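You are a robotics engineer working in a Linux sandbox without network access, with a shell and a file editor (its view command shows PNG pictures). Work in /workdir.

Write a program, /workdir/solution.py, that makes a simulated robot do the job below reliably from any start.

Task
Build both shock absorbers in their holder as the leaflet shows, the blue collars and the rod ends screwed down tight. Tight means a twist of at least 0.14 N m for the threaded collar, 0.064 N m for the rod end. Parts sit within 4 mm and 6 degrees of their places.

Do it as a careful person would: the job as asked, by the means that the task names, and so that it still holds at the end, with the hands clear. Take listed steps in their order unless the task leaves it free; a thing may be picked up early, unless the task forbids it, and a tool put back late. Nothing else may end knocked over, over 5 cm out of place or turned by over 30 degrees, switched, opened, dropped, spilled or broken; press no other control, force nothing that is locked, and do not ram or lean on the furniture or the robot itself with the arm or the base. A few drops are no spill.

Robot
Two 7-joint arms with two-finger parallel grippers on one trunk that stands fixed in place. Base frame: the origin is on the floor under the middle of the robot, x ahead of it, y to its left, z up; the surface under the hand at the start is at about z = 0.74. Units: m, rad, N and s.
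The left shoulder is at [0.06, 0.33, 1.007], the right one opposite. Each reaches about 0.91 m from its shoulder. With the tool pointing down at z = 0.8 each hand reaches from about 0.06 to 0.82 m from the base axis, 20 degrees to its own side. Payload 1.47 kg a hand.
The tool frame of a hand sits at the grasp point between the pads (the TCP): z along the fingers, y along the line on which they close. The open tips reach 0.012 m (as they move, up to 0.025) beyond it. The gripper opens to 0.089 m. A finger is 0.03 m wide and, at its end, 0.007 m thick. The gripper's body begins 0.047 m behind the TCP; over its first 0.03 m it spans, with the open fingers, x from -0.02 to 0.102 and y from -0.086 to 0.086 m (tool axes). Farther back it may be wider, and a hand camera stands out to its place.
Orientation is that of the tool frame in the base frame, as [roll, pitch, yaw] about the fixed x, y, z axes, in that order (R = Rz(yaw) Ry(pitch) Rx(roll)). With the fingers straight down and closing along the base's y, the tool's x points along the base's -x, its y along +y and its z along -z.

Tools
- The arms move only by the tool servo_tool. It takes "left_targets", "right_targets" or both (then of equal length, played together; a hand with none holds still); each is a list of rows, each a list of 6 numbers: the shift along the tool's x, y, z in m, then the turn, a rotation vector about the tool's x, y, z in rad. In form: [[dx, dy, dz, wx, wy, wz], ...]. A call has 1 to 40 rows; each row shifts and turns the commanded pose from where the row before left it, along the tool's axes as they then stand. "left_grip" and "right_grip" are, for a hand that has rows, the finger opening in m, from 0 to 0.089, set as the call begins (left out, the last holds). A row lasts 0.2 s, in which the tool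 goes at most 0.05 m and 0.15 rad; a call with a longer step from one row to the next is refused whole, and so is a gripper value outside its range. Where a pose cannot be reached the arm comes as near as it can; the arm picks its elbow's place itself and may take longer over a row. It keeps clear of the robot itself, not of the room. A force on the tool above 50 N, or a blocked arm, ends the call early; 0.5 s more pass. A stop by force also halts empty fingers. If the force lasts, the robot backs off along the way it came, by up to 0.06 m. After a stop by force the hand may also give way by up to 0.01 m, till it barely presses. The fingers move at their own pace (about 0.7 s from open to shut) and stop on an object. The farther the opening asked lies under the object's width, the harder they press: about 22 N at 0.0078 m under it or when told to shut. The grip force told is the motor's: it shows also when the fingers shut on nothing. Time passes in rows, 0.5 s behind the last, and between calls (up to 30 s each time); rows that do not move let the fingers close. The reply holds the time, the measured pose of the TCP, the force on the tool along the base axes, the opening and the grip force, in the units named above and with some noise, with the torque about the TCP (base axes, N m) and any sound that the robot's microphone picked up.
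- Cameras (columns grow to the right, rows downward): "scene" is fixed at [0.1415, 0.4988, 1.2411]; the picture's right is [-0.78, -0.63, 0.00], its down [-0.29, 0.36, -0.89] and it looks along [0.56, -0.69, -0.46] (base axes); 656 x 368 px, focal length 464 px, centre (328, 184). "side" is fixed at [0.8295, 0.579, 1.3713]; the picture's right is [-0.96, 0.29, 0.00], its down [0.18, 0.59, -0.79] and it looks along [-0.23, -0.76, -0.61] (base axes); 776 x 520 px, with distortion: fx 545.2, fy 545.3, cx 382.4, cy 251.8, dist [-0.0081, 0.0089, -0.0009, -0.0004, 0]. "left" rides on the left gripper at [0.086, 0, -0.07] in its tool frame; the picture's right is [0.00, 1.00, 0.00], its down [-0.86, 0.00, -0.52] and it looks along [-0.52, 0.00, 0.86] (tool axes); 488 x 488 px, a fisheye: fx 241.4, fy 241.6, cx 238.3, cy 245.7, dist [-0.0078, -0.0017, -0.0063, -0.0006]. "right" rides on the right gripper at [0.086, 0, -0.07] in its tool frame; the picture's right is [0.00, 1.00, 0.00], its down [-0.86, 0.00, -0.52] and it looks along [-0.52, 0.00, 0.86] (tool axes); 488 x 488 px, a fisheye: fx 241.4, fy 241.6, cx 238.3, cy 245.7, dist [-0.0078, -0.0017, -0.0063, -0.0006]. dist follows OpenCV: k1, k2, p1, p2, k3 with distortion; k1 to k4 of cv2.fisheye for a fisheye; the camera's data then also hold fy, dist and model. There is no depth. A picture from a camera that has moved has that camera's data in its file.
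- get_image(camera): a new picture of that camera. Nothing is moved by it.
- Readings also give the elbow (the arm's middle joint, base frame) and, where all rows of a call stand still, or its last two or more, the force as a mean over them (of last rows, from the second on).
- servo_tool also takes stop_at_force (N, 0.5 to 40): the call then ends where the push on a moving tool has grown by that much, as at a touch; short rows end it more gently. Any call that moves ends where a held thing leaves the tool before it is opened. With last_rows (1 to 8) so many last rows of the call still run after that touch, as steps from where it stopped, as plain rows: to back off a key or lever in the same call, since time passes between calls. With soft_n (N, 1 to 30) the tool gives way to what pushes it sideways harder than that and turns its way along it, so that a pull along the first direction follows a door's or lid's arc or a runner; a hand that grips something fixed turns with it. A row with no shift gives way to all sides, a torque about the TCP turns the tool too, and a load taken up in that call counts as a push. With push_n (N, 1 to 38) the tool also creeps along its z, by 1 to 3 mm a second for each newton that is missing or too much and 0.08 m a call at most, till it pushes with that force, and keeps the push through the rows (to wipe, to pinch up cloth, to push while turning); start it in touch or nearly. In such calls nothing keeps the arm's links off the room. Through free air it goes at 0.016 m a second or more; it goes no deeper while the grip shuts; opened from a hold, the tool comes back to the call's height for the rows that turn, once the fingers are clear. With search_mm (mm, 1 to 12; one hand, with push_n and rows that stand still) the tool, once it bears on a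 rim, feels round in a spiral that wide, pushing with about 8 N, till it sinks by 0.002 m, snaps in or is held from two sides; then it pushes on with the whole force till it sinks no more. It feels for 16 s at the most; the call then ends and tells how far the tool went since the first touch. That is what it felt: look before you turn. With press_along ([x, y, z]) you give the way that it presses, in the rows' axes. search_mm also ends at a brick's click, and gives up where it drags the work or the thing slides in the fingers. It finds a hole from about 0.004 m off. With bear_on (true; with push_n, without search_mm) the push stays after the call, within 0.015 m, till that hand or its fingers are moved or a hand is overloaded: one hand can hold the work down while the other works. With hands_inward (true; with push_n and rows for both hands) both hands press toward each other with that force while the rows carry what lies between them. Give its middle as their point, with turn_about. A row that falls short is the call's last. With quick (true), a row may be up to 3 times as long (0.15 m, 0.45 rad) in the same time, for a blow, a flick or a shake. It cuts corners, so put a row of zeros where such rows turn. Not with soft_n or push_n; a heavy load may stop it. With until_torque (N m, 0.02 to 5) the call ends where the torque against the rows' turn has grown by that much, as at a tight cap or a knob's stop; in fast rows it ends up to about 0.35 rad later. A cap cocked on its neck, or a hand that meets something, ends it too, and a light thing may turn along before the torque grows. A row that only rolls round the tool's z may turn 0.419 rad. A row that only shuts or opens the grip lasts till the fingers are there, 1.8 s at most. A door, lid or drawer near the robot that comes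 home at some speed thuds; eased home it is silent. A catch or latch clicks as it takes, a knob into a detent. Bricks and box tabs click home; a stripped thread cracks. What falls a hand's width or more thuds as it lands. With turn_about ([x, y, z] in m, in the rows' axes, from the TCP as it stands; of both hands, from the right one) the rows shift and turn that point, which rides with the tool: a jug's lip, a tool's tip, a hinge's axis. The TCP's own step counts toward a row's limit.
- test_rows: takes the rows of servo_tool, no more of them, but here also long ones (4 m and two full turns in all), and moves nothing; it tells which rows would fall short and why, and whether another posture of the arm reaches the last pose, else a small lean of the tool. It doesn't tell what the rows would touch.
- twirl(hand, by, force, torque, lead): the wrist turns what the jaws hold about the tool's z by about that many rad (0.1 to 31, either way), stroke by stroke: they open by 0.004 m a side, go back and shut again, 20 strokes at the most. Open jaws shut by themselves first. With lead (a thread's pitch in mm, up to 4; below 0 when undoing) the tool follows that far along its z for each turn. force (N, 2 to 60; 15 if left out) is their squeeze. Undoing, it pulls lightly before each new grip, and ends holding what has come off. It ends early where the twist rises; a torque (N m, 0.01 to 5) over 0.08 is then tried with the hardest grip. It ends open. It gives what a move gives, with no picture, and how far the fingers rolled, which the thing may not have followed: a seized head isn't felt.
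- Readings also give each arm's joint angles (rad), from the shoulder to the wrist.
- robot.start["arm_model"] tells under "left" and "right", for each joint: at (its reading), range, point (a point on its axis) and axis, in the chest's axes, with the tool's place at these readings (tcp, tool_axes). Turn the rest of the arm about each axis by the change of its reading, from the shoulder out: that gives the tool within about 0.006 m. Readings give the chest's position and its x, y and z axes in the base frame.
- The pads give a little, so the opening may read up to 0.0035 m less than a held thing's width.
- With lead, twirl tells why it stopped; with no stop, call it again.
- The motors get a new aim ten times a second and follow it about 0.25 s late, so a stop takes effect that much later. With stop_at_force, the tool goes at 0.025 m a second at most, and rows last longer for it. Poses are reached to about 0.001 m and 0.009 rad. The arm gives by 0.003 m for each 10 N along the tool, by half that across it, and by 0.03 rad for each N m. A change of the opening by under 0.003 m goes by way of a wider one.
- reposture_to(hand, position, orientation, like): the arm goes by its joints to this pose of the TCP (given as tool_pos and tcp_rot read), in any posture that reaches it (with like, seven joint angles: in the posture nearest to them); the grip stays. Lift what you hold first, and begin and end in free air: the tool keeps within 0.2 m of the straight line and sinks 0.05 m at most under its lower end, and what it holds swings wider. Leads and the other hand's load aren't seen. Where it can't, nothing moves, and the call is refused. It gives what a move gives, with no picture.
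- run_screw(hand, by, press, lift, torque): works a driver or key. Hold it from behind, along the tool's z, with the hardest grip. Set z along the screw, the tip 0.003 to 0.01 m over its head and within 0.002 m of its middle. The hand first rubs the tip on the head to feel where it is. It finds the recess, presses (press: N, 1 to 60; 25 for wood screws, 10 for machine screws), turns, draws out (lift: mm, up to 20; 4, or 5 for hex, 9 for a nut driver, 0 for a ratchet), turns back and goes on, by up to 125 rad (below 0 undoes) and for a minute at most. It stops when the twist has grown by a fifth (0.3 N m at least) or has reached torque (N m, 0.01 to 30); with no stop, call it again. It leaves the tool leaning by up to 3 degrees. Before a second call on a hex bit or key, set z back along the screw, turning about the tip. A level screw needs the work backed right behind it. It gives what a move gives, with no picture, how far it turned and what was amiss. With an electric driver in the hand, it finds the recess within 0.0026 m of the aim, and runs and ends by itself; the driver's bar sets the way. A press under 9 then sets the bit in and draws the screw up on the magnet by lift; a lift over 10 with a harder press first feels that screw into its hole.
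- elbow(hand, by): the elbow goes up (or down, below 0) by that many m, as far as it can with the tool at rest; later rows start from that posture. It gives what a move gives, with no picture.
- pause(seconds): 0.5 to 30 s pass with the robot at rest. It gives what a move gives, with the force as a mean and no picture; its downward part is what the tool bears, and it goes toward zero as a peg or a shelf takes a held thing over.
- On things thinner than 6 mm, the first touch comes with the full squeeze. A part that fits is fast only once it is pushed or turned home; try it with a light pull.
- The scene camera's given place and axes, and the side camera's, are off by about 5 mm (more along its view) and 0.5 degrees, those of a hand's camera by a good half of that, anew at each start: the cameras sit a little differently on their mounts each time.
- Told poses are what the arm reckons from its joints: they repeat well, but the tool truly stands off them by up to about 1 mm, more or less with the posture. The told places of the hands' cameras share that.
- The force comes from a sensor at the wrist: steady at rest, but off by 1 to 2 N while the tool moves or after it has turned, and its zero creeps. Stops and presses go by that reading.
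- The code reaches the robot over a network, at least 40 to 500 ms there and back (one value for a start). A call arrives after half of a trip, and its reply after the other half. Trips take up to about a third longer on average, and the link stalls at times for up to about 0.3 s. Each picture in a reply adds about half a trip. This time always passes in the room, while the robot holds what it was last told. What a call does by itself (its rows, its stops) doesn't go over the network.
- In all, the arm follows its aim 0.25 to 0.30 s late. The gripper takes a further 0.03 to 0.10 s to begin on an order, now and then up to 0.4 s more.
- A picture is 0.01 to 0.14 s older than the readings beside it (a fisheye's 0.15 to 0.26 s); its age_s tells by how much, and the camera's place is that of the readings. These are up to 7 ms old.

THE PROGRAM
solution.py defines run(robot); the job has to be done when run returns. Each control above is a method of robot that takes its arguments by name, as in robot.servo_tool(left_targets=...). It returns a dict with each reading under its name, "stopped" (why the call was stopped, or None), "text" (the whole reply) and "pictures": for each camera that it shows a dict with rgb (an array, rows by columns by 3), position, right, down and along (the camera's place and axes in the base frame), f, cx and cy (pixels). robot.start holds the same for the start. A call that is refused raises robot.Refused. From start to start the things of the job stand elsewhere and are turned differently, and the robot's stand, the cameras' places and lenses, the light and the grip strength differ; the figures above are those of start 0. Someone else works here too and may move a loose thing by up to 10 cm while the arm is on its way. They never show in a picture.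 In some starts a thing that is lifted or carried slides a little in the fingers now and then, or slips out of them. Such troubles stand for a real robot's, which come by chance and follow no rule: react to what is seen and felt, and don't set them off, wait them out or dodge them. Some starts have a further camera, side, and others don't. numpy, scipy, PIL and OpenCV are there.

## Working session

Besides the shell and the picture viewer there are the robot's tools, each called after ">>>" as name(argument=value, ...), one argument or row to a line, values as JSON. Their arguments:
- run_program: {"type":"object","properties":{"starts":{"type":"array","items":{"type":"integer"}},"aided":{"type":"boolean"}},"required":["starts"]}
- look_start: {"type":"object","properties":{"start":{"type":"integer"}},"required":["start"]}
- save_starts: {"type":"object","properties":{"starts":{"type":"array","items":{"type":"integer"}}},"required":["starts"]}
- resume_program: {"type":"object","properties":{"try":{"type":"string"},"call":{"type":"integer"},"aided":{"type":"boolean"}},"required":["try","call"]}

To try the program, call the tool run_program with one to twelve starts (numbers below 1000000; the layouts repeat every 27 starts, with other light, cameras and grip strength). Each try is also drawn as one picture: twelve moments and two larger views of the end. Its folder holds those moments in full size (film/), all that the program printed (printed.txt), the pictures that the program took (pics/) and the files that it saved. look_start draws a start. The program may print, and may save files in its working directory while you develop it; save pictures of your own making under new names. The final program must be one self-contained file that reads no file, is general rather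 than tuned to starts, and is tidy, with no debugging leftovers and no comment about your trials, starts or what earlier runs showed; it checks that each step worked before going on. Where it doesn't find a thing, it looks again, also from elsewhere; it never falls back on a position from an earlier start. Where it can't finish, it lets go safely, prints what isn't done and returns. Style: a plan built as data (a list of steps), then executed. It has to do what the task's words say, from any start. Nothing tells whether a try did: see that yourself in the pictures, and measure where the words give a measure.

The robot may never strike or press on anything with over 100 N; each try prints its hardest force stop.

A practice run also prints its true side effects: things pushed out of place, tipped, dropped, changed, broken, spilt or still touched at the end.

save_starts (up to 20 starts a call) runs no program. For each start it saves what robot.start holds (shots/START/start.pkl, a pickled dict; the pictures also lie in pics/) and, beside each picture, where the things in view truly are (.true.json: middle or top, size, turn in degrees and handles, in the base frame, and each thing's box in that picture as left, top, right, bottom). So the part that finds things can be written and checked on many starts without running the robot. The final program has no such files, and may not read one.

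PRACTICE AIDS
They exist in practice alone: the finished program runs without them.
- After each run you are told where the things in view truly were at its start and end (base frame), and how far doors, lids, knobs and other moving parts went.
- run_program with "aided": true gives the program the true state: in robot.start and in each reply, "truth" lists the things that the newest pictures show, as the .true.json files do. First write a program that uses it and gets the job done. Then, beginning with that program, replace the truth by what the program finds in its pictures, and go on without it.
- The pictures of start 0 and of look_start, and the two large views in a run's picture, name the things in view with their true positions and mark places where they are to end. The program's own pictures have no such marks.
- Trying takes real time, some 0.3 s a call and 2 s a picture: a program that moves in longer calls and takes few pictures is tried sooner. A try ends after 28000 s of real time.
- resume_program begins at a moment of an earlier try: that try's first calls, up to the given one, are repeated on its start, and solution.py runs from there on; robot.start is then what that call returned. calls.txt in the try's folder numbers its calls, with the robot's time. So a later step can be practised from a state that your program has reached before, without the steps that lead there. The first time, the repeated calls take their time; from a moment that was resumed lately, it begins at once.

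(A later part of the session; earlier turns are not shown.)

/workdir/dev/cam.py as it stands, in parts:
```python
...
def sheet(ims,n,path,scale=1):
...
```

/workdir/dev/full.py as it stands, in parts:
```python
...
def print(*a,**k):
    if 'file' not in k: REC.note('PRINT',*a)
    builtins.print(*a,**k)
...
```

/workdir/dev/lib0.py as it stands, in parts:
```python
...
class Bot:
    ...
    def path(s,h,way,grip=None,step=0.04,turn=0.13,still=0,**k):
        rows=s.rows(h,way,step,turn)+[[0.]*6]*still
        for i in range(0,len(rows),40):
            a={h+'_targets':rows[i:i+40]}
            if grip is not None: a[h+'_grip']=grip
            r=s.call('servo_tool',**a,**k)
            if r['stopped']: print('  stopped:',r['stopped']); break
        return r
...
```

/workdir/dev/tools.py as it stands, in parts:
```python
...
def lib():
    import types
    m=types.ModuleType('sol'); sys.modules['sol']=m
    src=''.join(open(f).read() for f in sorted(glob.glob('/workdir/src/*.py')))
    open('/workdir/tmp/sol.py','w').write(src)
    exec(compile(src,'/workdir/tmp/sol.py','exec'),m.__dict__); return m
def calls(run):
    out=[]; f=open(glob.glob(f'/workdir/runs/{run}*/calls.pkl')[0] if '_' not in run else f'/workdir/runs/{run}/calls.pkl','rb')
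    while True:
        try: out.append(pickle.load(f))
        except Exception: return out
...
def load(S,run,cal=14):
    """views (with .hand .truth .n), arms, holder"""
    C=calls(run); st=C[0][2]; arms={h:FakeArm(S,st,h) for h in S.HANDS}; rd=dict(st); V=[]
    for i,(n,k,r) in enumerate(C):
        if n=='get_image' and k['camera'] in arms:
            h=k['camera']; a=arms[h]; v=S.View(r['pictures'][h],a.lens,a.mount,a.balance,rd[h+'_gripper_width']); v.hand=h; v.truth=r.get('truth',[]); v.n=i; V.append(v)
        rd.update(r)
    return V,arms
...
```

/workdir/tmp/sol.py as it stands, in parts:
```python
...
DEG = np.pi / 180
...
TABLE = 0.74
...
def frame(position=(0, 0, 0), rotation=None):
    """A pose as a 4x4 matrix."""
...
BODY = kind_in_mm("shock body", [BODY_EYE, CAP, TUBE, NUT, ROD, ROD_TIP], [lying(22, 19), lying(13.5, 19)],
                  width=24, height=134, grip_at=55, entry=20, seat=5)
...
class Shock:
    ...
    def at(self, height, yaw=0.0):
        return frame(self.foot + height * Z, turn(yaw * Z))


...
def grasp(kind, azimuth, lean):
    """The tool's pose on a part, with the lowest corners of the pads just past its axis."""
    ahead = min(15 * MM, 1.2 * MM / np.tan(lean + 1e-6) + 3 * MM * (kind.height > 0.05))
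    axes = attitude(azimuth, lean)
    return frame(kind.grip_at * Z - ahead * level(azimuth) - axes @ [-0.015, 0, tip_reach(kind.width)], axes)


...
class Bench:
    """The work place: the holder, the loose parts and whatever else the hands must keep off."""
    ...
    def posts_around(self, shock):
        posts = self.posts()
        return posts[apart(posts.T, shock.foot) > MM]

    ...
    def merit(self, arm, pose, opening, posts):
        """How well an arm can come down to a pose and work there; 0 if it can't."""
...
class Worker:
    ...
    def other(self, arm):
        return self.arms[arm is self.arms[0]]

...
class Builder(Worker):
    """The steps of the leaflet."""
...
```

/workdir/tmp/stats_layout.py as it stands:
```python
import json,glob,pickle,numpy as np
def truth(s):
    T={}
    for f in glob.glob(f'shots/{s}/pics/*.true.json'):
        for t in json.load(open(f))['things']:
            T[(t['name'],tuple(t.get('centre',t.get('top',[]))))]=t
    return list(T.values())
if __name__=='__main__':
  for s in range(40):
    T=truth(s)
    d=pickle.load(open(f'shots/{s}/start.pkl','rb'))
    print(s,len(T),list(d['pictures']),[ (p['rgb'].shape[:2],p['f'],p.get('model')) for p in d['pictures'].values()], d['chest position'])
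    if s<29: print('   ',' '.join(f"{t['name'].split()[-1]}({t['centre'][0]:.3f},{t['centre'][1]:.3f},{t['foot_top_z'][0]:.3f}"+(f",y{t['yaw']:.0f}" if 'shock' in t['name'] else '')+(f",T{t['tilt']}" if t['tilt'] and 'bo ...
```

```bash
cd /workdir && cat dev/full.py; cat mk; cat dev/ed.py; cat dev/mock.py; cat mockall; cat lg; cat st
```

```text
# ---- development wrapper: logs, truth comparison, resume
import builtins,traceback
RESUME=None
_IDS={**{k.name:k for k in KINDS},**{f'{k.name}{i}':l for k in KINDS for i,l in enumerate(k.lies)}}
class _P(pickle.Pickler):
    def persistent_id(s,o):
        if isinstance(o,Link): return 'link'
        if isinstance(o,type) and globals().get(o.__name__) is o and o is not Rotation: return 'class:'+o.__name__
        for k,v in _IDS.items():
            if v is o: return k
class _U(pickle.Unpickler):
    def persistent_load(s,k): return s.link if k=='link' else globals()[k[6:]] if k.startswith('class:') else _IDS[k]
def _true(kind,pose):
    mid=apply(pose,kind.height/2*Z); T=[t for t in REC.seen if t['name']==kind.name]
    if not T: return 'no truth'
    t=min(T,key=lambda t:np.linalg.norm(t['centre']-mid))
    return f"err{((mid-t['centre'])/MM).round(1).tolist()} true yaw{t['yaw']} tilt{t['tilt']}"
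def _wrap(cls,name,after):
    if not hasattr(cls,name): return
    f=getattr(cls,name)
    def g(s,*a,**k):
        r=f(s,*a,**k); after(s,r,*a); return r
    setattr(cls,name,g)
def _look(s,r): REC.seen=REC.last.get('truth',[])
_wrap(Arm,'look',_look)
_wrap(Worker,'sight',lambda s,r,arm,t,*a:REC.note('sight',t.kind.name,r,fmt(t.pose),_true(t.kind,t.pose)))
_wrap(Builder,'measure_hold',lambda s,r,arm,*a:REC.note('hold',arm.held.kind.name,fmt(arm.load),_true(arm.held.kind,arm.load)))
_wrap(Builder,'line_up',lambda s,r,arm,shock,*a:REC.note('axis off',((r[:2,3]-shock.foot[:2])/MM).round(1)))
_wrap(Worker,'survey',lambda s,r:[REC.note('holder',fmt(s.bench.holder))]+[REC.note(t.kind.name,fmt(t.pose),round(t.score,2)) for t in s.bench.things])
_fit=fit
def fit(*a,**k):
    sh,p=_fit(*a,**k); REC.note(f'fit {sh:.2f} moved',((p-a[2])[:3,3]/MM).round(1),(rotvec(p[:3,:3]@a[2][:3,:3].T)/DEG).round(1)); return sh,p
_identify=identify
def identify(*a,**k):
    t=_identify(*a,**k); REC.note(f'identify {t.kind.name} {t.score:.2f}'); return t
def print(*a,**k):
    if 'file' not in k: REC.note('PRINT',*a)
    builtins.print(*a,**k)
_carry=carry_out
def carry_out(builder,step):
    REC.note('=====',step.title,f'(after call {REC.n})')
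    try: _P(open(f'state{REC.n}.pkl','wb')).dump((step.title,{k:v for k,v in vars(builder).items()}))
    except Exception as e: REC.note('no state',repr(e))
    return _carry(builder,step)
_run=run
def run(robot):
    global REC,Builder,make_plan
    if RESUME:
        src,n=RESUME; st=pickle.load(open(f'/workdir/runs/{src}/calls.pkl','rb'))[2]
        REC=Rec(robot,{**st,**{k:v for k,v in robot.start.items() if k!='pictures'}}); REC.n=n; REC.seen=[]
        b=Builder(REC); u=_U(open(f'/workdir/runs/{src}/state{n}.pkl','rb')); u.link=b.arms[0].link
        title,state=u.load()
        for new,old in zip(b.arms,state['arms']): vars(old).update({**vars(new),**vars(old)})
        vars(b).update(state); plan=make_plan(); plan=plan[[s.title for s in plan].index(title):]
        make_plan=lambda:plan[:STEPS]; Builder=lambda r:b
    else: REC=Rec(robot); REC.seen=[]
    try: _run(REC)
    except Exception: REC.note(traceback.format_exc()); builtins.print(traceback.format_exc()[-400:])
STEPS=99
#!/bin/bash
cd /workdir; cat src/*.py dev/hook.py dev/common.py "$@" > solution.py
import glob,re
def sub(old,new,count=1):
    hits=[f for f in sorted(glob.glob('/workdir/src/*.py')) if old in open(f).read()]
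    assert len(hits)==1,(len(hits),old[:80])
    s=open(hits[0]).read(); assert count==0 or s.count(old)==count,(s.count(old),old[:80])
    open(hits[0],'w').write(s.replace(old,new))
def redef(name,new):
    """replace function/method `name` (with its decorators) by text"""
    pat=re.compile(r'^((?: *@.*\n)*)( *)def '+name+r'\(.*\n(?:(?:\2 +.*|)\n)*',re.M)
    hits=[(f,m) for f in sorted(glob.glob('/workdir/src/*.py')) for m in pat.finditer(open(f).read())]
    assert len(hits)==1,(len(hits),name)
    f,m=hits[0]; s=open(f).read(); tail=m.group(0)[len(m.group(0).rstrip('\n')):]
    open(f,'w').write(s[:m.start()]+(new.strip('\n')+tail if new.strip() else '')+s[m.end():])
"""kinematic mock: checks planning on saved layouts. ./py dev/mock.py 0 1 2"""
from tools import *
import sys,time; sys.path.insert(0,'tmp')
from stats_layout import truth
S=lib(); globals().update({k:v for k,v in vars(S).items() if not k.startswith('__')})
class Rob:
    class Refused(Exception): pass
    def __init__(s,n):
        s.start=pickle.load(open(f'shots/{n}/start.pkl','rb')); s.c={h:Chain(s.start,h) for h in HANDS}; s.q={h:np.array(s.start[h+'_joint angles']) for h in HANDS}
        s.aim={h:s.c[h].forward(s.q[h])[0] for h in HANDS}; s.w={h:0.089 for h in HANDS}; s.t=0; s.rep=0; s.tw=0; s.wall=(1,''); s.start.update(s.rd())
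    def rd(s,st=None):
        r={'stopped':st}
        for h in HANDS:
            p=s.c[h].forward(s.q[h])[0]; r.update({h+'_tool_pos':p[:3,3],h+'_tcp_rot':Rotation.from_matrix(p[:3,:3]).as_euler('xyz'),h+'_joint angles':s.q[h],h+'_gripper_width':s.w[h],h+'_wrist_force':[0,0,0],h+'_wrist_torque':[0,0,0.3*s.tw]})
        return r
    def servo_tool(s,**k):
        h='left' if 'left_targets' in k else 'right'; s.t+=0.9; a=B.arms[h=='right']
        s.tw=k.get(h+'_grip')==0 and len(k[h+'_targets'])>2
        if h+'_grip' in k: s.w[h]=max(k[h+'_grip'],s.kind.width)
        if 'until_torque' in k: return s.rd('torque measured one')
        for r in k[h+'_targets']:
            z=s.aim[h][2,3]; s.aim[h]=s.aim[h]@frame(r[:3],turn(r[3:])); q=s.c[h].follow(s.q[h],s.aim[h],20); s.t+=0.2
            if q is not None: s.q[h]=q; s.gap(h,q)
            if 'stop_at_force' in k and a.held:
                p=(s.aim[h]@a.held.pose)[:3,3]
                if any(apart(p,sh.foot)<0.005 for sh in B.bench.shocks.values()) and (p[2]<TABLE+a.held.kind.seat or s.aim[h][2,3]>z): return s.rd('touch')
        return s.rd('torque' if 'until_torque' in k else None)
    def gap(s,h,q):
        p,pts,ax=s.c[h].forward(q); s.wall=min(s.wall,(round((pts[3]-0.086*ax[3])[1]-0.043-H[n][1]+0.44,3),cur))
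    def reposture_to(s,hand,position,orientation,like):
        [s.gap(hand,q) for q in np.linspace(s.q[hand],like,10)]
        s.t+=1.14*np.abs(s.q[hand]-like).max()-3.1; s.q[hand]=np.array(like); s.aim[hand]=s.c[hand].forward(s.q[hand])[0]; s.t+=4; s.rep+=1+100*bool(B.arms[hand=='right'].held); return s.rd()
    def twirl(s,**k): return s.rd('torque asked for')
class V: pass
def look(a): v=V(); v.tool=a.pose; return v
Arm.look=look; S.fit=lambda v,o,g,*a,**k:(1.0,g); Builder.holds_fast=lambda *a:True; Worker.sight=lambda *a:True
H=pickle.load(open('tmp/holders.pkl','rb'))
def survey(s):
    for a in s.arms: a.swing(a.parking)
    s.bench=b=Bench(frame([*H[n],TABLE]))
    for a in s.arms[::-1]: s.tour(a)
    for k in KINDS:
        for t in truth(n):
            if t['name']==k.name:
                yaw=(t['yaw']+90)*DEG; c=np.array([*t['centre'][:2],TABLE])-(0.048*level(yaw) if k is BODY else 0)
                b.things.append(Thing(k,frame(b.ground(c),turn(yaw*Z))@k.lies[0],k.lies[0]))
    m=((abs(b.x-0.11)<0.015)&(abs(abs(b.y)-0.262)<0.015))|((abs(b.x-0.07)<0.06)&(abs(b.y-0.378)<0.008))|((abs(b.x+0.05)<0.017)&(abs(b.y-0.41)<0.017))
    b.note_clutter({'a':m*1.0}); s.stock_known=True; b.leaflet=0.164 if n not in (0,5) else 0.147
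Worker.survey=survey
om=Worker.move_into_the_open
def mv(s,t): log.append(t.kind.name.split()[-1][:3]+('' if cur=='make room' else '*')); return om(s,t)
Worker.move_into_the_open=mv
osp=Builder.stroke_poses
def sp(s,sh): r=osp(s,sh); log.append(f'{r[0].hand[0]}{r[1]/DEG:.0f}..{r[2]/DEG:.0f}'); return r
Builder.stroke_poses=sp
for n in map(int,sys.argv[1:]):
    r=Rob(n); B=Builder(r); log=[]; t0=time.time(); ok=True
    for st in make_plan():
        cur=st.title; r.kind=next((k for k in KINDS if k.name.split()[-1] in cur and not(k is SPRING and 'cup' in cur)),BODY)
        op=Worker.pick
        def pk(s,t,*a): r.kind=t.kind; return op(s,t,*a)
        Builder.pick=pk; st.attempts=2
        if not carry_out(B,st): ok=False; break
    if not ok:
        for t in B.bench.loose(r.kind):
            for a in B.arms:
                o=[]
                for g in (working_grasps if r.kind is BODY else carrying_grasps)(r.kind):
                    q=a.chain.posture(t.pose@g); hi=a.chain.posture(at_least(t.pose@g,0.2))
                    if q is not None: o.append((*[round(B.bench.room(a,q,jaw_opening(r.kind),p)/MM) for p in (B.bench.posts([t]),B.bench.posts(B.bench.things),B.bench.posts()[:0])],int(hi is not None)))
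                print('  ',t.middle.round(3),a.hand,round(heading(t.pose[:3,2])/DEG),sorted(o)[::-1][:4])
    print(n,ok,f't{r.t:.0f} cpu{time.time()-t0:.0f} wall{r.wall[0]} {r.wall[1][:16]}',*log)
#!/bin/bash
cd /workdir; ./py dev/mock.py $(seq 0 13) > tmp/m1.txt 2>&1 & ./py dev/mock.py $(seq 14 26) > tmp/m2.txt 2>&1; wait; cat tmp/m1.txt tmp/m2.txt | uniq | cut -c1-200
#!/bin/bash
# lg run from to : compact log lines by line number; lg run : notes only
cd /workdir; F=runs/$1/calls.log
f() { sed -e 's/stopped=stopped in/STOP/; s/; the commanded pose.*//; s/ (\(left\|right\) hand)//; s/hardest press.*//; s/hardest force.*//; s/servo //; s/get_image camera=/PIC /; s/stop_at_force/saf/; s/ t[0-9.]* / /' | if [ -z "$T" ]; then sed -e 's/ T\[[^]]*\]//'; else cat; fi | cut -c1-${W:-190}; }
if [ -z "$2" ]; then grep -n '^#' $F | grep -E "${G:-====|PRINT|Error}" | f; else sed -n "$2,$3p" $F | f; fi
#!/bin/bash
# st RUN "step title" [regex]: lines of one step
cd /workdir; n=$(grep -n "$2 (after" runs/$1/calls.log | cut -d: -f1); W=${W:-160} ./lg $1 $((n+1)) $((n+900)) | sed '/=====/,$d' | grep -E "${3:-saf|^#}" | grep -v REFUSED | sed 's/stops so.*//; s/: the force on the tool changed.*//; s/ z\[0.0, 0.0, 1.0\] yaw0.0//'
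```

```bash
cd /workdir && ./lg 028_start32; ./st 028_start32 "stand the right body" | head -40; ./st 028_start33 "stand the right body" | head -60; cat dev/hook.py dev/common.py | head -80
```

```text
1:# ===== look over the bench (after call 0)
53:# ===== make room (after call 35)
99:# ===== stand the left body (after call 73)
145:# ===== stand the right body (after call 111)
193:# PRINT stand the right body: the body did not go into its socket
215:# PRINT stand the right body: the body did not go into its socket
242:# PRINT stand the right body: the body did not go into its socket
265:# PRINT stand the right body: the body did not go into its socket
287:# PRINT stand the right body: the body did not go into its socket
315:# PRINT stand the right body: the body did not go into its socket
317:# ===== take the hands away (after call 259)
321:# PRINT Not done: stand the right body, and the 17 steps after it.
# sight shock body True [560.7, 69.2, 762.0] z[0.934, 0.358, 0.0] yaw0.0 err[2.2, 0.2, 0.0] true yaw-69.0 tilt90
116 l n=9 saf=4 p[567.3,71.1,776.5] az21.0 l7.9 F[-0.1,-0.1,0.0] w40.7/0.1
# fit 0.66 moved [-2.2 -1.6 -2.1] [-0.1 -1.4  3.5]
# hold shock body [458.7, 38.4, 917.8] z[0.63, -0.453, 0.63] yaw79.7 err[-0.1, 1.1, 1.0] true yaw-169.0 tilt54
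# fit 0.50 moved [ 0.9  0.3 -0.7] [ 1.4  0.2 -1.2]
127 r n=6 saf=5 p[507.8,-9.0,968.0] az68.8 l67.4 F[0.3,0.0,-0.2] w49.7/0.0
# fit 0.62 moved [-0.4  0.1 -0.4] [0.8 0.6 1.7]
# hold shock body [630.8, -101.6, 783.9] z[0.009, -0.012, 1.0] yaw121.8 err[0.5, -0.4, 1.9] true yaw-155.0 tilt2
138 r n=17 saf=5 p[630.6,-109.6,845.7] az90.6 l39.2 F[-0.8,-0.4,0.1] w23.8/27.7 STOP row 9
141 r n=17 saf=5 p[631.6,-109.4,845.8] az90.6 l39.2 F[-0.6,-0.1,0.2] w23.8/28.4 STOP row 9
147 r n=17 saf=5 p[630.0,-108.1,845.2] az90.7 l39.0 F[-0.1,-0.5,0.1] w23.8/28.2 STOP row 9
150 r n=17 saf=5 p[629.9,-111.3,845.3] az90.6 l39.0 F[0.1,0.0,0.5] w23.8/27.6 STOP row 10
# PRINT stand the right body: the body did not go into its socket
# fit 0.62 moved [ 0.2  0.1 -0.6] [ 0.1 -0.1 -0.5]
# hold shock body [631.4, -100.8, 784.2] z[-0.002, -0.001, 1.0] yaw119.6 err[1.3, -0.9, 2.2] true yaw-156.0 tilt1
156 r n=17 saf=5 p[630.4,-109.7,845.1] az91.0 l39.0 F[-0.4,-0.1,0.1] w23.8/27.6 STOP row 9
160 r n=17 saf=5 p[632.1,-108.8,846.5] az91.2 l39.0 F[-0.3,0.2,0.1] w23.8/27.8 STOP row 9
163 r n=17 saf=5 p[629.8,-108.2,845.3] az91.1 l39.0 F[0.0,0.0,0.3] w23.8/28.4 STOP row 10
169 r n=17 saf=5 p[629.7,-111.0,845.2] az91.1 l39.0 F[0.6,0.2,0.4] w23.8/28.0 STOP row 10
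# PRINT stand the right body: the body did not go into its socket
# fit 0.64 moved [ 0.1  0.1 -0.6] [ 0.1 -0.  -1.3]
# hold shock body [631.5, -100.6, 784.2] z[-0.001, -0.004, 1.0] yaw118.9 err[1.4, 0.2, 1.2] true yaw-156.0 tilt1
178 r n=17 saf=5 p[630.4,-109.7,845.1] az92.2 l38.9 F[-0.6,-0.2,0.0] w23.8/27.3 STOP row 10
184 r n=17 saf=5 p[631.1,-108.6,845.8] az92.7 l38.4 F[-0.2,0.0,0.1] w23.8/27.8 STOP row 9
190 r n=17 saf=5 p[630.2,-107.2,845.3] az92.7 l38.4 F[0.5,-0.1,0.2] w23.8/27.8 STOP row 10
193 r n=17 saf=5 p[630.3,-109.4,845.4] az92.7 l38.4 F[0.5,0.0,0.3] w23.8/27.4 STOP row 10
# PRINT stand the right body: the body did not go into its socket
# fit 0.71 moved [ 0.   0.1 -0.5] [ 0.1 -0.  -1.5]
# hold shock body [630.6, -101.5, 784.3] z[-0.001, -0.002, 1.0] yaw118.9 err[0.5, -0.6, 1.3] true yaw-154.0 tilt1
199 r n=17 saf=5 p[630.9,-109.1,845.5] az93.3 l38.8 F[-0.6,-0.1,0.1] w23.8/27.6 STOP row 10
203 r n=17 saf=5 p[632.2,-109.6,846.3] az93.3 l38.8 F[-0.6,0.0,0.5] w23.8/27.6 STOP row 9
207 r n=17 saf=5 p[630.2,-108.0,845.1] az93.4 l38.8 F[0.3,-0.1,0.2] w23.8/27.5 STOP row 10
213 r n=17 saf=5 p[630.5,-110.6,845.3] az93.4 l38.8 F[-0.1,-0.1,0.5] w23.8/27.5 STOP row 10
# PRINT stand the right body: the body did not go into its socket
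# fit 0.78 moved [ 0.   0.1 -0.7] [ 0.2  0.  -0.2]
# hold shock body [631.3, -100.3, 784.8] z[-0.001, -0.002, 1.0] yaw119.9 err[1.2, -0.4, 0.8] true yaw-153.0 tilt1
220 r n=17 saf=5 p[631.2,-108.9,845.5] az94.4 l38.6 F[-0.5,-0.2,0.2] w23.8/28.0 STOP row 10
225 r n=17 saf=5 p[631.7,-109.0,845.7] az94.3 l38.6 F[-0.5,-0.3,0.3] w23.8/27.8 STOP row 10
228 r n=17 saf=5 p[630.6,-107.5,845.2] az94.3 l38.6 F[0.0,-0.4,0.7] w23.8/27.6 STOP row 10
232 r n=17 saf=5 p[630.6,-110.6,845.5] az94.3 l38.7 F[0.1,0.2,0.5] w23.8/27.6 STOP row 11
# sight shock body True [540.9, 8.9, 762.0] z[0.966, -0.259, 0.0] yaw0.0 err[-0.4, -1.5, 0.0] true yaw-105.0 tilt90
96 l n=8 saf=4 p[551.0,6.9,777.2] az-15.3 l0.2 F[-0.1,-0.1,0.4] w40.8/0.1
# fit 0.72 moved [-0.9 -2.3 -0.7] [-0.4 -0.8  2.5]
# hold shock body [458.8, 37.3, 918.6] z[0.611, -0.398, 0.685] yaw83.0 err[-1.3, -0.3, 0.5] true yaw-169.0 tilt48
# fit 0.59 moved [0.1 1.1 0.6] [ 0.9  0.3 -0.6]
106 r n=6 saf=5 p[506.2,-3.9,974.7] az69.7 l64.3 F[-0.5,-0.1,0.2] w49.6/0.1
# fit 0.91 moved [-0.1  1.8 -0.8] [ 0.8  0.1 -1.2]
# hold shock body [629.6, -200.2, 784.6] z[0.002, -0.016, 1.0] yaw118.8 err[0.7, -0.3, -0.4] true yaw-152.0 tilt1
115 r n=17 saf=5 p[630.4,-210.8,842.3] az94.5 l39.4 F[0.1,-0.1,0.3] w23.6/28.0 STOP row 11
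121 r n=17 saf=5 p[631.8,-211.1,842.9] az94.5 l39.3 F[-0.8,-0.2,0.1] w23.6/28.4 STOP row 10
127 r n=17 saf=5 p[628.9,-209.6,843.1] az94.5 l39.3 F[1.2,-0.2,0.4] w23.6/28.4 STOP row 11
130 r n=17 saf=5 p[630.3,-213.1,842.4] az94.6 l39.4 F[0.3,-0.3,0.7] w23.6/28.0 STOP row 11
# PRINT stand the right body: the body did not go into its socket
# fit 0.90 moved [-0.   0.2 -0.4] [ 0.1 -0.  -0.2]
# hold shock body [629.1, -202.3, 785.1] z[-0.004, -0.001, 1.0] yaw-0.3 err[-0.2, -0.3, -0.9] true yaw89.0 tilt0
138 r n=17 saf=5 p[621.9,-198.5,829.6] az-25.2 l39.8 F[-0.3,0.2,0.2] w23.6/28.0 STOP row 17
139 r n=8 saf=10 p[621.7,-198.0,829.6] az-25.2 l39.8 F[0.2,-0.1,0.0] w23.6/27.8 STOP row 8

# ---- development hook
import pickle,sys,time as _time,os
class Rec:
    def __init__(s,robot,start=None):
        s._r=robot; s.Refused=robot.Refused; s.start=start or robot.start; s.n=0; s.f=open('calls.log','w',buffering=1); s.pk=open('calls.pkl','wb'); s.t0=_time.time(); s.last=robot.start
        pickle.dump(('start',{},s.start),s.pk)
    def __getattr__(s,name):
        def call(**k):
            s.n+=1
            try: r=getattr(s._r,name)(**k)
            except s.Refused as e:
                s.n-=1; print("#",name,"REFUSED",e,file=s.f); raise
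            pickle.dump((name,k,r),s.pk); s.pk.flush(); s.last=r
            h=k.get('hand') or ('left' if 'left_targets' in k else 'right')
            o={a:(len(b) if a.endswith('targets') else (round(b,4) if isinstance(b,float) else b)) for a,b in k.items() if a not in('like','position','orientation','hand','turn_about','press_along')}
            o=' '.join(f"{a.replace('left_','').replace('right_','').replace('targets','n')}={b}" for a,b in o.items())
            if 'clock' in r:
                Rm=Rotation.from_euler('xyz',r[h+'_tcp_rot']).as_matrix()
                print(f"{s.n} t{r['clock']} {name[:5]} {h[0]} {o} p{[round(v*1000,1) for v in r[h+'_tool_pos']]} az{np.degrees(np.arctan2(Rm[0,1],-Rm[1,1])):.1f} l{np.degrees(np.arccos(-Rm[2,2])):.1f} F{r[h+'_wrist_force']} T{r[h+'_wrist_torque']} w{r[h+'_gripper_width']*1000:.1f}/{r[h+'_finger_force']}".replace(', ',','),
                      *[f'{a}={b}' for a,b in r.items() if b and not a.startswith(('left','right','chest','text','pictures','truth','clock','stopped in'))],file=s.f)
            else: print(s.n,name,o,file=s.f)
            return r
        return call
    def note(s,*a): print('#',*a,file=s.f)
    def truth(s,*names):
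        for t in s.last.get('truth',[]):
            if any(n in t['name'] for n in names): s.note('TRUE',t['name'],t['centre'],t['yaw'],t['tilt'],t['foot_top_z'])
def fmt(pose): return str((pose[:3,3]*1000).round(1).tolist())+' z'+str(pose[:3,2].round(3).tolist())+f' yaw{heading(pose[:3,0])/DEG:.1f}'

def rep(a,g): a.reposture(g,a.chain.posture(g))
```

```bash
cd /workdir && cat > tmp/win.py <<'E'
from tools import *
import sys; sys.path.insert(0,'tmp')
S=lib(); globals().update({k:v for k,v in vars(S).items() if not k.startswith('__')})
H=pickle.load(open('tmp/holders.pkl','rb'))
class R:
    pass
for n in range(0,27,2):
    r=R(); r.start=pickle.load(open(f'shots/{n}/start.pkl','rb')); W=Builder(r); b=Bench(frame([*H[n],TABLE])); out=[]
    for a in W.arms:
        for nb in (0,1):
            for s in b.shocks.values(): s.parts=[]
            if nb: b.shocks[W.other(a).hand].parts=[BODY]
            sh=b.shocks[a.hand]; A=np.arange(-180,180,2)
            ok=[b.merit(a,sh.at(BODY.seat)@grasp(BODY,az*DEG,40*DEG),0.032,b.posts_around(sh))>0 for az in A]
            out.append(f'{a.hand[0]}{nb}:'+','.join(f'{A[s][0]}..{A[s][-1]}' for s in ndimage.find_objects(ndimage.label(ok)[0])))
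    print(n,np.round(H[n],2),*out)
E
./py tmp/win.py
```

```text
0 [ 0.68 -0.11] l0:-108..-60,-4..42 l1:-108..-60,-4..30,42..42 r0:-88..-16,46..120 r1:-66..-64,-56..-54,-42..-42,-30..-16,46..120
2 [ 0.63 -0.11] l0:-124..-66,-4..54 l1:-124..-66,-4..30,42..42,54..54 r0:-104..-14,48..138 r1:-66..-64,-56..-54,-42..-42,-30..-14,48..138
4 [ 0.63 -0.06] l0:-128..-62,0..66 l1:-128..-62,0..30,42..42,54..56,64..66 r0:-94..-10,54..136 r1:-66..-64,-56..-54,-42..-42,-30..-10,54..136
6 [ 0.63 -0.16] l0:-116..-68,-10..40 l1:-116..-68,-10..30 r0:-114..-20,42..138 r1:-114..-114,-66..-64,-56..-54,-42..-42,-30..-20,42..138
8 [ 0.63 -0.16] l0:-116..-68,-10..40 l1:-116..-68,-10..30 r0:-114..-20,42..138 r1:-114..-114,-66..-64,-56..-54,-42..-42,-30..-20,42..138
10 [ 0.63 -0.11] l0:-124..-66,-4..54 l1:-124..-66,-4..30,42..42,54..54 r0:-104..-14,48..138 r1:-66..-64,-56..-54,-42..-42,-30..-14,48..138
12 [ 0.63 -0.06] l0:-128..-62,0..66 l1:-128..-62,0..30,42..42,54..56,64..66 r0:-94..-10,54..136 r1:-66..-64,-56..-54,-42..-42,-30..-10,54..136
14 [ 0.63 -0.06] l0:-128..-62,0..66 l1:-128..-62,0..30,42..42,54..56,64..66 r0:-94..-10,54..136 r1:-66..-64,-56..-54,-42..-42,-30..-10,54..136
16 [ 0.63 -0.16] l0:-116..-68,-10..40 l1:-116..-68,-10..30 r0:-114..-20,42..138 r1:-114..-114,-66..-64,-56..-54,-42..-42,-30..-20,42..138
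18 [ 0.63 -0.06] l0:-128..-62,0..66 l1:-128..-62,0..30,42..42,54..56,64..66 r0:-94..-10,54..136 r1:-66..-64,-56..-54,-42..-42,-30..-10,54..136
20 [ 0.63 -0.06] l0:-128..-62,0..66 l1:-128..-62,0..30,42..42,54..56,64..66 r0:-94..-10,54..136 r1:-66..-64,-56..-54,-42..-42,-30..-10,54..136
22 [ 0.63 -0.06] l0:-128..-62,0..66 l1:-128..-62,0..30,42..42,54..56,64..66 r0:-94..-10,54..136 r1:-66..-64,-56..-54,-42..-42,-30..-10,54..136
24 [ 0.63 -0.06] l0:-128..-62,0..66 l1:-128..-62,0..30,42..42,54..56,64..66 r0:-94..-10,54..136 r1:-66..-64,-56..-54,-42..-42,-30..-10,54..136
26 [ 0.63 -0.06] l0:-128..-62,0..66 l1:-128..-62,0..30,42..42,54..56,64..66 r0:-94..-10,54..136 r1:-66..-64,-56..-54,-42..-42,-30..-10,54..136
```

```bash
cd /workdir && ls runs | tail -32 | tr '\n' ' '; for r in $(ls runs | grep -E '^02[78]'); do echo; echo -n "$r: "; grep -E 'hold shock body.*1\.0\] yaw|n=17 stop_at_force=5' runs/$r/calls.log | sed -e 's/.*1\.0\] yaw\([-0-9.]*\).*true yaw\([-0-9.]*\).*/(\1 \2)/; s/.*stop_at_force=5.*row \([0-9]*\).*/r\1/' | head -8 | tr '\n' ' '; done; cat tmp/steps.py; ./py tmp/steps.py 028;  ./py tmp/steps.py 027
```

```text
024_start2 024_start20 024_start23 024_start24 024_start4 024_start5 024_start6 025_start0 025_start1 025_start3 025_start5 026_start10 026_start12 026_start17 026_start19 026_start21 026_start22 026_start7 026_start9 027_start13 027_start14 027_start15 027_start29 027_start30 027_start35 027_start36 027_start38 028_start31 028_start32 028_start33 028_start37 028_start38 
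027_start13: (0.1 90.0) (-0.1 90.0) 
027_start14: (0.1 90.0) (0.1 90.0) 
027_start15: (-0.2 90.0) (0.3 90.0) 
027_start29: (-0.1 90.0) (-0.1 90.0) 
027_start30: (0.4 91.0) (-0.2 89.0) 
027_start35: (0.1 90.0) (0.1 90.0) 
027_start36: (-0.0 90.0) (-0.0 90.0) 
027_start38: (-0.0 90.0) 
028_start31: (5.2 93.0) r15 (-1.4 89.0) r17 
028_start32: (0.4 88.0) r12 r11 r17 (121.8 -155.0) r9 r9 r9 
028_start33: (3.7 90.0) r17 (118.8 -152.0) r11 r10 r11 r11 (-0.3 89.0) 
028_start37: (4.4 92.0) r17 (-1.6 146.0) r10 r11 r11 r10 (120.2 -92.0) 
028_start38: (1.9 94.0) r17 (-1.4 89.0) r17 import sys,re,glob
for f in sorted(sum([glob.glob(f'runs/{a}*/calls.log') for a in sys.argv[1:]],[])):
    out=[]; 
    for l in open(f):
        m=re.match(r'# ===== (.*) \(after call (\d+)',l)
        if m: w=m[1].split(); out.append([w[0][0]+(w[2][0].upper() if len(w)>3 else '')+w[-1][:3],int(m[2]),0,''])
        if 'as much as was asked' in l: out[-1][2]+=1
        if 'PRINT' in l and 'Both' not in l: out[-1][3]+='!'
    print(f.split('/')[1].replace('start',''),*[f'{a}{n}:{t}{e}' for a,n,t,e in out[1:]])
028_31 mroo36:1 sLbod48:1 sRbod78:2 fLcol108:3 tLcol132:0 fRcol212:1 tRcol232:0 fLspa303:1 fRspa323:1 fLsto339:1 fRsto354:1 fLspr371:1 fRspr388:1 fLcup405:1 fRcup420:1 sLend438:1 tLend455:0 sRend469:1 tRend489:0 tHawa503:0
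028_32 mroo35:3 sLbod73:4 sRbod111:24!!!!!! tHawa259:1!
028_33 mroo35:2 sLbod60:2 sRbod91:6! fLcol141:1 tLcol158:0 fRcol244:1 tRcol263:0 fLspa328:1 fRspa345:1 fLsto364:1 fRsto380:1 fLspr395:1 fRspr413:1 fLcup433:1 fRcup450:1 sLend465:1 tLend486:0 sRend500:1 tRend519:0 tHawa533:0
028_37 mroo35:2 sLbod61:2 sRbod91:5! fLcol160:3 tLcol185:0 fRcol262:4 tRcol293:0 fLspa375:1 fRspa395:4 fLsto424:1 fRsto440:1 fLspr455:1 fRspr472:1 fLcup490:1 fRcup511:1 sLend528:1 tLend546:0 sRend560:1 tRend578:0 tHawa592:0
028_38 mroo35:2 sLbod59:2 sRbod91:2 fLcol119:1 tLcol139:0 fRcol224:1 tRcol245:0 fLspa316:3 fRspa341:1 fLsto357:1 fRsto373:1 fLspr393:1 fRspr412:1 fLcup431:1 fRcup448:1 sLend464:1 tLend486:0 sRend500:2 tRend530:0 tHawa544:0
027_13 mroo35:1 sLbod46:2 sRbod81:2 fLcol111:3 tLcol135:0 fRcol212:1 tRcol234:0 fLspa305:1 fRspa324:1 fLsto340:1 fRsto356:1 fLspr374:1 fRspr390:1 fLcup410:1 fRcup428:1 sLend445:7!!!!!!!!!!!!!
027_14 mroo36:3! sLbod88:2!!!! sRbod133:4 fLcol168:1 tLcol186:0 fRcol268:1 tRcol287:0 fLspa353:1 fRspa369:3 fLsto394:1 fRsto410:1 fLspr426:1 fRspr442:1 fLcup458:1 fRcup477:1 sLend497:8!!!!!!!!
027_15 mroo35:2 sLbod62:3!! sRbod117:1 fLcol146:1 tLcol164:0 fRcol243:12 tRcol310:0 fLspa375:1 fRspa391:1 fLsto409:1 fRsto427:1 fLspr445:1 fRspr464:1 fLcup483:1 fRcup498:1 sLend519:8!!!!!!!!!!!!!
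027_29 mroo35:0 sLbod35:3 sRbod77:2 fLcol109:1! tLcol149:0 fRcol223:1 tRcol240:0 fLspa302:1 fRspa325:1 fLsto345:1 fRsto366:1 fLspr385:1 fRspr401:1 fLcup420:1 fRcup435:1 sLend453:8!!!!!!!!
027_30 mroo35:1 sLbod47:1! sRbod90:1 fLcol122:6 tLcol159:0 fRcol235:1 tRcol254:0 fLspa330:1 fRspa349:1 fLsto368:1 fRsto387:1 fLspr407:1 fRspr427:1 fLcup443:1 fRcup461:1 sLend477:10!!!!!!!!
027_35 mroo35:0 sLbod35:2 sRbod71:2 fLcol101:2 tLcol125:0 fRcol196:1 tRcol217:0 fLspa274:1 fRspa292:1 fLsto311:1 fRsto327:1 fLspr345:1!! fRspr403:1 fLcup421:1 fRcup439:1 sLend458:10!!!!!!!!
027_36 mroo35:1 sLbod49:2 sRbod79:1 fLcol108:1 tLcol132:0 fRcol212:1 tRcol232:0 fLspa308:1 fRspa327:1 fLsto351:1 fRsto366:1 fLspr384:1 fRspr403:1 fLcup419:1 fRcup434:1! sLend468:7!!!!!!!!!!!!!
027_38 mroo35:2 sLbod59:1 sRbod89:0!!!!!!!
```

```bash
cd /workdir && T=1 W=200 ./st 027_start15 "fit the right collar" | tail -22; T=1 W=200 ./st 027_start30 "fit the left collar" | tail -12;  T=1 W=200 ./st 028_start37 "fit the right spacer" | tail -8; T=1 W=200 ./st 028_start37 "fit the right collar" | tail -8
```

```text
# fit 1.00 moved [-0.8 -0.9  0. ] [0. 0. 0.]
# sight threaded collar True [742.1, -200.5, 740.0] err[-0.9, 0.5, 0.5] true yaw8.0 tilt0
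249 r n=4 saf=4 p[739.7,-205.2,768.9] az60.2 l40.3 F[0.0,0.1,-0.2] T[0.01,0.0,-0.01] w46.1/0.0 
# fit 0.86 moved [-0.3 -1.   0. ] [-0.7  0.2  0. ]
# hold threaded collar [622.5, -128.2, 893.6] z[0.005, 0.009, 1.0] yaw14.9 err[-0.4, -2.2, 0.1] true yaw23.0 tilt0
# fit 1.00 moved [ 0.6 -0.3  0. ] [0. 0. 0.]
# axis off [ 0.6 -0.3]
255 r n=10 saf=4 p[629.2,-106.4,866.2] az74.8 l40.8 F[0.0,-0.1,-0.2] T[0.03,0.0,0.0] w34.9/27.8 
258 r n=15 saf=3 p[629.1,-106.2,851.4] az74.8 l40.8 F[0.1,-0.1,0.2] T[-0.02,0.01,0.01] w34.9/28.3 STOP row 15
262 r n=6 saf=3 p[630.4,-105.5,852.4] az74.8 l40.8 F[-0.2,0.1,0.7] T[-0.08,0.01,-0.01] w34.9/27.8 STOP row 6
265 r n=6 saf=3 p[628.5,-104.6,852.0] az74.8 l40.8 F[-0.2,-0.1,-0.1] T[0.0,-0.02,0.0] w34.6/28.0 STOP row 6
268 r n=6 saf=3 p[628.2,-106.2,849.9] az74.8 l40.8 F[0.0,-0.1,-0.5] T[0.03,-0.01,-0.01] w34.6/27.8 STOP row 6
273 r n=4 saf=3 p[629.8,-104.6,850.4] az74.8 l40.8 F[0.3,-0.3,0.5] T[-0.01,0.03,0.02] w34.6/27.3 STOP row 4
276 r n=5 saf=3 p[628.4,-105.7,849.5] az74.8 l40.8 F[-0.2,-0.1,-0.1] T[-0.01,-0.04,-0.03] w34.6/26.9 STOP row 5
281 r n=4 saf=3 p[629.4,-107.0,848.2] az74.8 l40.8 F[0.0,-0.1,0.2] T[-0.02,0.01,0.0] w34.6/27.6 
282 r n=20 saf=3 p[629.7,-107.0,843.2] az74.8 l40.8 F[0.1,0.5,-1.1] T[0.02,-0.02,0.0] w34.6/27.3 STOP row 4
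285 r n=20 saf=3 p[631.0,-104.9,840.9] az74.8 l40.8 F[0.4,0.7,-0.9] T[-0.04,0.02,0.03] w34.6/27.1 STOP row 5
289 r n=19 saf=3 p[627.0,-104.8,839.4] az74.8 l40.8 F[0.0,0.3,-0.8] T[-0.02,-0.03,-0.02] w34.6/27.3 STOP row 5
294 r n=18 saf=3 p[629.1,-107.8,834.1] az74.8 l40.8 F[0.2,0.4,-1.3] T[0.04,0.0,0.01] w34.6/26.6 STOP row 6
301 r n=16 saf=3 p[630.3,-106.5,809.4] az74.7 l41.5 F[-0.6,-0.3,-0.2] T[0.02,0.02,0.0] w34.6/27.1 STOP row 14
307 r n=6 saf=3 p[628.1,-107.1,804.3] az74.8 l40.8 F[1.2,0.0,-1.4] T[-0.05,-0.13,-0.07] w33.6/26.0 STOP row 5
# fit 0.79 moved [-1.1  1.3  0. ] [ 0.6  0.6 -0. ]
# hold threaded collar [609.7, 3.1, 892.4] z[0.014, -0.01, 1.0] yaw-135.0 err[-1.2, 2.1, -0.1] true yaw-59.0 tilt0
# fit 1.00 moved [0.9 1.2 0. ] [0. 0. 0.]
# axis off [0.9 1.2]
136 r n=10 saf=4 p[627.5,-13.1,866.9] az-45.0 l40.6 F[-0.2,0.1,0.1] T[0.01,-0.01,0.01] w34.9/27.8
137 r n=14 saf=3 p[627.3,-12.7,852.2] az-44.9 l40.5 F[-0.1,0.1,0.0] T[-0.04,0.01,-0.03] w34.9/28.0 STOP row 14
140 r n=5 saf=3 p[629.0,-13.2,853.8] az-45.0 l40.5 F[0.4,0.1,0.6] T[0.03,0.09,-0.03] w34.9/28.3 STOP row 3
143 r n=7 saf=3 p[627.5,-12.7,852.6] az-45.0 l40.5 F[-0.6,-0.3,0.7] T[0.04,-0.01,0.05] w34.9/28.0 STOP row 6
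148 r n=6 saf=3 p[627.5,-13.9,852.6] az-45.0 l40.5 F[-0.1,0.2,0.0] T[-0.01,-0.01,0.0] w34.9/28.1 STOP row 6
151 r n=6 saf=3 p[628.0,-12.1,853.2] az-44.9 l40.6 F[0.0,-0.1,0.1] T[-0.04,0.03,-0.03] w34.9/27.7 STOP row 6
156 r n=6 saf=3 p[626.8,-13.3,848.8] az-45.0 l40.6 F[0.0,0.0,-0.1] T[0.0,0.01,0.0] w34.9/27.4
157 r n=20 saf=3 p[626.8,-13.2,805.5] az-44.9 l40.6 F[0.2,-0.1,0.5] T[0.03,0.04,-0.01] w34.9/27.8 STOP row 19
# fit 1.00 moved [ 0.8 -0.3  0. ] [0. 0. 0.]
# axis off [ 0.8 -0.3]
275 r n=10 saf=3 p[629.6,-155.6,867.1] az74.9 l39.4 F[-0.2,0.2,-0.1] T[-0.03,-0.02,-0.02] w34.8/25.9 
277 r n=17 saf=3 p[628.9,-155.8,851.2] az74.8 l39.3 F[-0.1,0.1,0.4] T[-0.06,0.04,0.01] w34.8/25.6 STOP row 16
282 r n=10 saf=3 p[629.8,-155.6,852.1] az74.9 l39.3 F[-0.4,-0.2,0.6] T[-0.02,0.0,-0.01] w34.8/25.9 STOP row 8
287 r n=9 saf=3 p[629.0,-154.0,852.2] az74.9 l39.4 F[0.2,0.0,0.2] T[-0.03,0.02,0.02] w34.8/26.3 STOP row 8
290 r n=10 saf=3 p[629.0,-155.9,845.8] az74.9 l39.4 F[-0.2,0.1,-0.1] T[-0.02,-0.01,-0.02] w34.8/25.8 
291 r n=19 saf=3 p[628.7,-156.3,804.8] az74.9 l39.4 F[0.4,0.5,0.0] T[-0.08,0.02,0.02] w34.5/26.0 STOP row 18
```

```bash
cd /workdir && cat dev/tools.py; cat tmp/pics.py; cat tmp/rel.py; for r in $(ls runs | grep -E '^0(1[2-9]|2[0-3])'); do grep -B1 get_image runs/$r/calls.log 2>/dev/null | grep -E 'p\[6[0-9][0-9.]*,-[0-9.]*,8[4-7][0-9.]*\].*w3[1-5]' | sed "s/^/$r /" | cut -c1-140; done
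```

```text
import sys,pickle,glob,importlib.util
sys.path.insert(0,'/workdir/dev')
from cam import sheet
import numpy as np,cv2
def lib():
    import types
    m=types.ModuleType('sol'); sys.modules['sol']=m
    src=''.join(open(f).read() for f in sorted(glob.glob('/workdir/src/*.py')))
    open('/workdir/tmp/sol.py','w').write(src)
    exec(compile(src,'/workdir/tmp/sol.py','exec'),m.__dict__); return m
def calls(run):
    out=[]; f=open(glob.glob(f'/workdir/runs/{run}*/calls.pkl')[0] if '_' not in run else f'/workdir/runs/{run}/calls.pkl','rb')
    while True:
        try: out.append(pickle.load(f))
        except Exception: return out
def fmt(pose): return str((pose[:3,3]*1000).round(1).tolist())+' z'+str(pose[:3,2].round(3).tolist())+f' yaw{np.degrees(np.arctan2(pose[1,0],pose[0,0])):.1f}'
def overlay(S,view,outline,pose,size=400,gain=1.3,pad=12,reach=1.5,text=''):
    pts,n,e,w=S.find_edges(view,outline,pose,reach); uv=view.project(pts)
    if len(uv)==0: uv=view.project(pose[None,:3,3]); e=uv; w=[0]; pad=40
    c=(uv.min(0)+uv.max(0))/2; k=size/((uv.max(0)-uv.min(0)).max()+2*pad)
    M=np.array([[k,0,size/2-k*c[0]],[0,k,size/2-k*c[1]]])
    im=cv2.warpAffine(np.uint8(255*np.clip(view.rgb/255,0,1)**(1/gain)),M,(size,size),flags=cv2.INTER_CUBIC)
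    for a,b,ww in zip(uv,e,w):
        cv2.circle(im,np.int32((M@[*a,1]).round()),1,(0,255,0) if ww>0.25 and np.linalg.norm(a-b)<1 else (255,0,255),-1)
    cv2.putText(im,text,(2,12),0,0.45,(255,255,0))
    return im
class FakeArm:
    def __init__(s,S,st,h):
        s.hand=h; s.mount=np.zeros(6); s.balance=150/np.percentile(st["pictures"][h]["rgb"],85,axis=(0,1))
        s.lens=S.inverse(S.frame(st[h+'_tool_pos'],S.Rotation.from_euler('xyz',st[h+'_tcp_rot']).as_matrix()))@S.camera_pose(st['pictures'][h])
def load(S,run,cal=14):
    """views (with .hand .truth .n), arms, holder"""
    C=calls(run); st=C[0][2]; arms={h:FakeArm(S,st,h) for h in S.HANDS}; rd=dict(st); V=[]
    for i,(n,k,r) in enumerate(C):
        if n=='get_image' and k['camera'] in arms:
            h=k['camera']; a=arms[h]; v=S.View(r['pictures'][h],a.lens,a.mount,a.balance,rd[h+'_gripper_width']); v.hand=h; v.truth=r.get('truth',[]); v.n=i; V.append(v)
        rd.update(r)
    return V,arms
def survey(S,run,n=15):
    V,arms=load(S,run); W=V[:n]; h=S.calibrate({a:[v for v in W if v.hand==k] for k,a in arms.items()},S.find_holder(V[0]))
    for v in V[n:]: v.remount(arms[v.hand].mount); v.rebalance(arms[v.hand].balance)
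    return V,arms,h
def numbers(run): return [0]+[int(l.split()[0]) for l in open(f'/workdir/runs/{run}/calls.log') if l[0].isdigit() and 'REFUSED' not in l]
def calib(S,run):
    """(arms dict with mount/balance/lens, bench) from the first state after the survey"""
    import re
    fs=sorted(glob.glob(f'/workdir/runs/{run}/state*.pkl'),key=lambda f:int(re.findall(r'\d+',f)[-1])); return state(S,fs[min(1,len(fs)-1)])
def state(S,f):
    ids={**{k.name:k for k in S.KINDS},**{f'{k.name}{i}':l for k in S.KINDS for i,l in enumerate(k.lies)}}
    class U(pickle.Unpickler):
        def persistent_load(s,k): return None if k=='link' else getattr(S,k[6:]) if k.startswith('class:') else ids[k]
    return U(open(f,'rb')).load()[1]
def pics(S,run,want=None):
    """calibrated views by logged call number"""
    C=calls(run); N=numbers(run); arms={a.hand:a for a in calib(S,run)['arms']}; rd={}; V={}
    for n,(name,k,r) in zip(N,C):
        if name=='get_image' and (want is None or n in want):
            h=k['camera']; a=arms[h]; v=V[n]=S.View(r['pictures'][h],a.lens,a.mount,a.balance,rd[h+'_gripper_width']); v.hand=h; v.truth=r.get('truth',[]); v.n=n; v.w=rd[h+'_gripper_width']; v.args=(r['pictures'][h],a.lens,a.mount,a.balance,v.w)
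        rd.update(r)
    return V
# pics.py cols half run:n[:layer] ...
from tools import *
S=lib(); ims=[]; c=int(sys.argv[2])
for a in sys.argv[3:]:
    run,n,*l=a.split(':'); run=run.replace('_','_start'); v=pics(S,run,[int(n)])[int(n)]
    for im in [v.raw]+[np.dstack([v.layers[...,int(k)]]*3)*255 for k in l]:
        i=np.uint8(im)
        if c: i=cv2.resize(i[max(0,245-c):245+c,240-c:240+c],(280,280),interpolation=cv2.INTER_CUBIC)
        cv2.putText(i,a,(2,14),0,0.5,(255,255,0)); ims.append(i)
sheet(ims,int(sys.argv[1]),'tmp/a.png')
# relative error part-vs-rod in line_up pictures, in heading/across axes
from tools import *
import re,os,collections
S=lib(); globals().update({k:v for k,v in vars(S).items() if not k.startswith('__')})
R=collections.defaultdict(list); num=lambda s:np.array([float(x) for x in re.findall(r'-?\d+\.?\d*',s)])
for run in sorted(os.listdir('runs')):
    if run[:3] not in sys.argv[1:]: continue
    Ls=open(f'runs/{run}/calls.log').read().split('\n'); C=dict(zip(numbers(run),calls(run)))
    for i,l in enumerate(Ls):
        if l.startswith('# axis off'):
            h=Ls[i-2]; name=re.match(r'# hold ([a-z ]+) \[',h).group(1)
            if 'err' not in h: continue
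            n=int([x for x in Ls[i-9:i] if 'get_image' in x][-1].split()[0])
            az=float(re.search(r'az(-?[\d.]+)',[x for x in Ls[i-12:i] if ' az' in x][-1]).group(1))*DEG; A=np.array([level(az)[:2],level(az+np.pi/2)[:2]])
            err=num(h.split('err')[1])[:3]; mv=num(Ls[i-3])[:4]; 
            nxt=[x for x in Ls[i:i+200]]; nxt=nxt[:next((j for j,x in enumerate(nxt) if '=====' in x or 'PRINT' in x),200)]
            st=[num(re.search(r' p(\[.*?\])',x).group(1)) for x in nxt if 'force on the tool changed' in x]
            R[name].append([mv[0],*(A@mv[1:3]),*(A@err[:2]),*(A@num(l)[:2]),len(st),*(A@(st[-1]-st[0])[:2] if st else (0,0))])
np.set_printoptions(suppress=True,linewidth=150)
print('share moved(h,a) err(h,a) axis(h,a) tries final-first(h,a)')
for k,v in R.items():
    v=np.array(v); print(k,len(v),'\n ',v.mean(0).round(1),'\n ',v.std(0).round(1))
    if 'collar' in k: print(v.round(1))
021_start0 16 t289.9 servo r n=1 p[674.9,-155.5,861.6] az30.0 l39.8 F[0.3,-0.1,-0.1] T[0.02,0.04,0.02] w32.8/21.7
```

```bash
cd /workdir && ls runs/021_start0/pics runs/019_start0/pics; cat > tmp/v.py <<'E'
from tools import *
C=calls('021_start0'); ims=[]
for i,(n,k,r) in enumerate(C):
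    if n=='get_image' and 14<i<20:
        im=r['pictures'][k['camera']]['rgb']; print(i,k); ims.append(cv2.resize(im[150:310,160:320],(560,560),interpolation=cv2.INTER_CUBIC))
sheet(ims,3,'tmp/a.png')
E
./py tmp/v.py
```

```text
runs/019_start0/pics:
103_left.json
103_left.png
111_right.json
111_right.png
128_right.json
128_right.png
144_right.json
144_right.png
159_right.json
159_right.png
165_right.json
165_right.png
172_right.json
172_right.png
175_right.json
175_right.png

runs/021_start0/pics:
177_right.json
177_right.png
182_right.json
182_right.png
188_right.json
188_right.png
190_right.json
190_right.png
195_right.json
195_right.png
199_right.json
199_right.png
202_right.json
202_right.png
204_right.json
204_right.png
210_right.json
210_right.png
212_right.json
212_right.png
216_right.json
216_right.png
220_right.json
220_right.png
223_right.json
223_right.png
225_right.json
225_right.png
230_right.json
230_right.png
232_right.json
232_right.png
237_right.json
237_right.png
240_right.json
240_right.png
243_right.json
243_right.png
246_right.json
246_right.png
251_right.json
251_right.png
253_right.json
253_right.png
257_right.json
257_right.png
261_right.json
261_right.png
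264_right.json
264_right.png
17 {'camera': 'right'}
```

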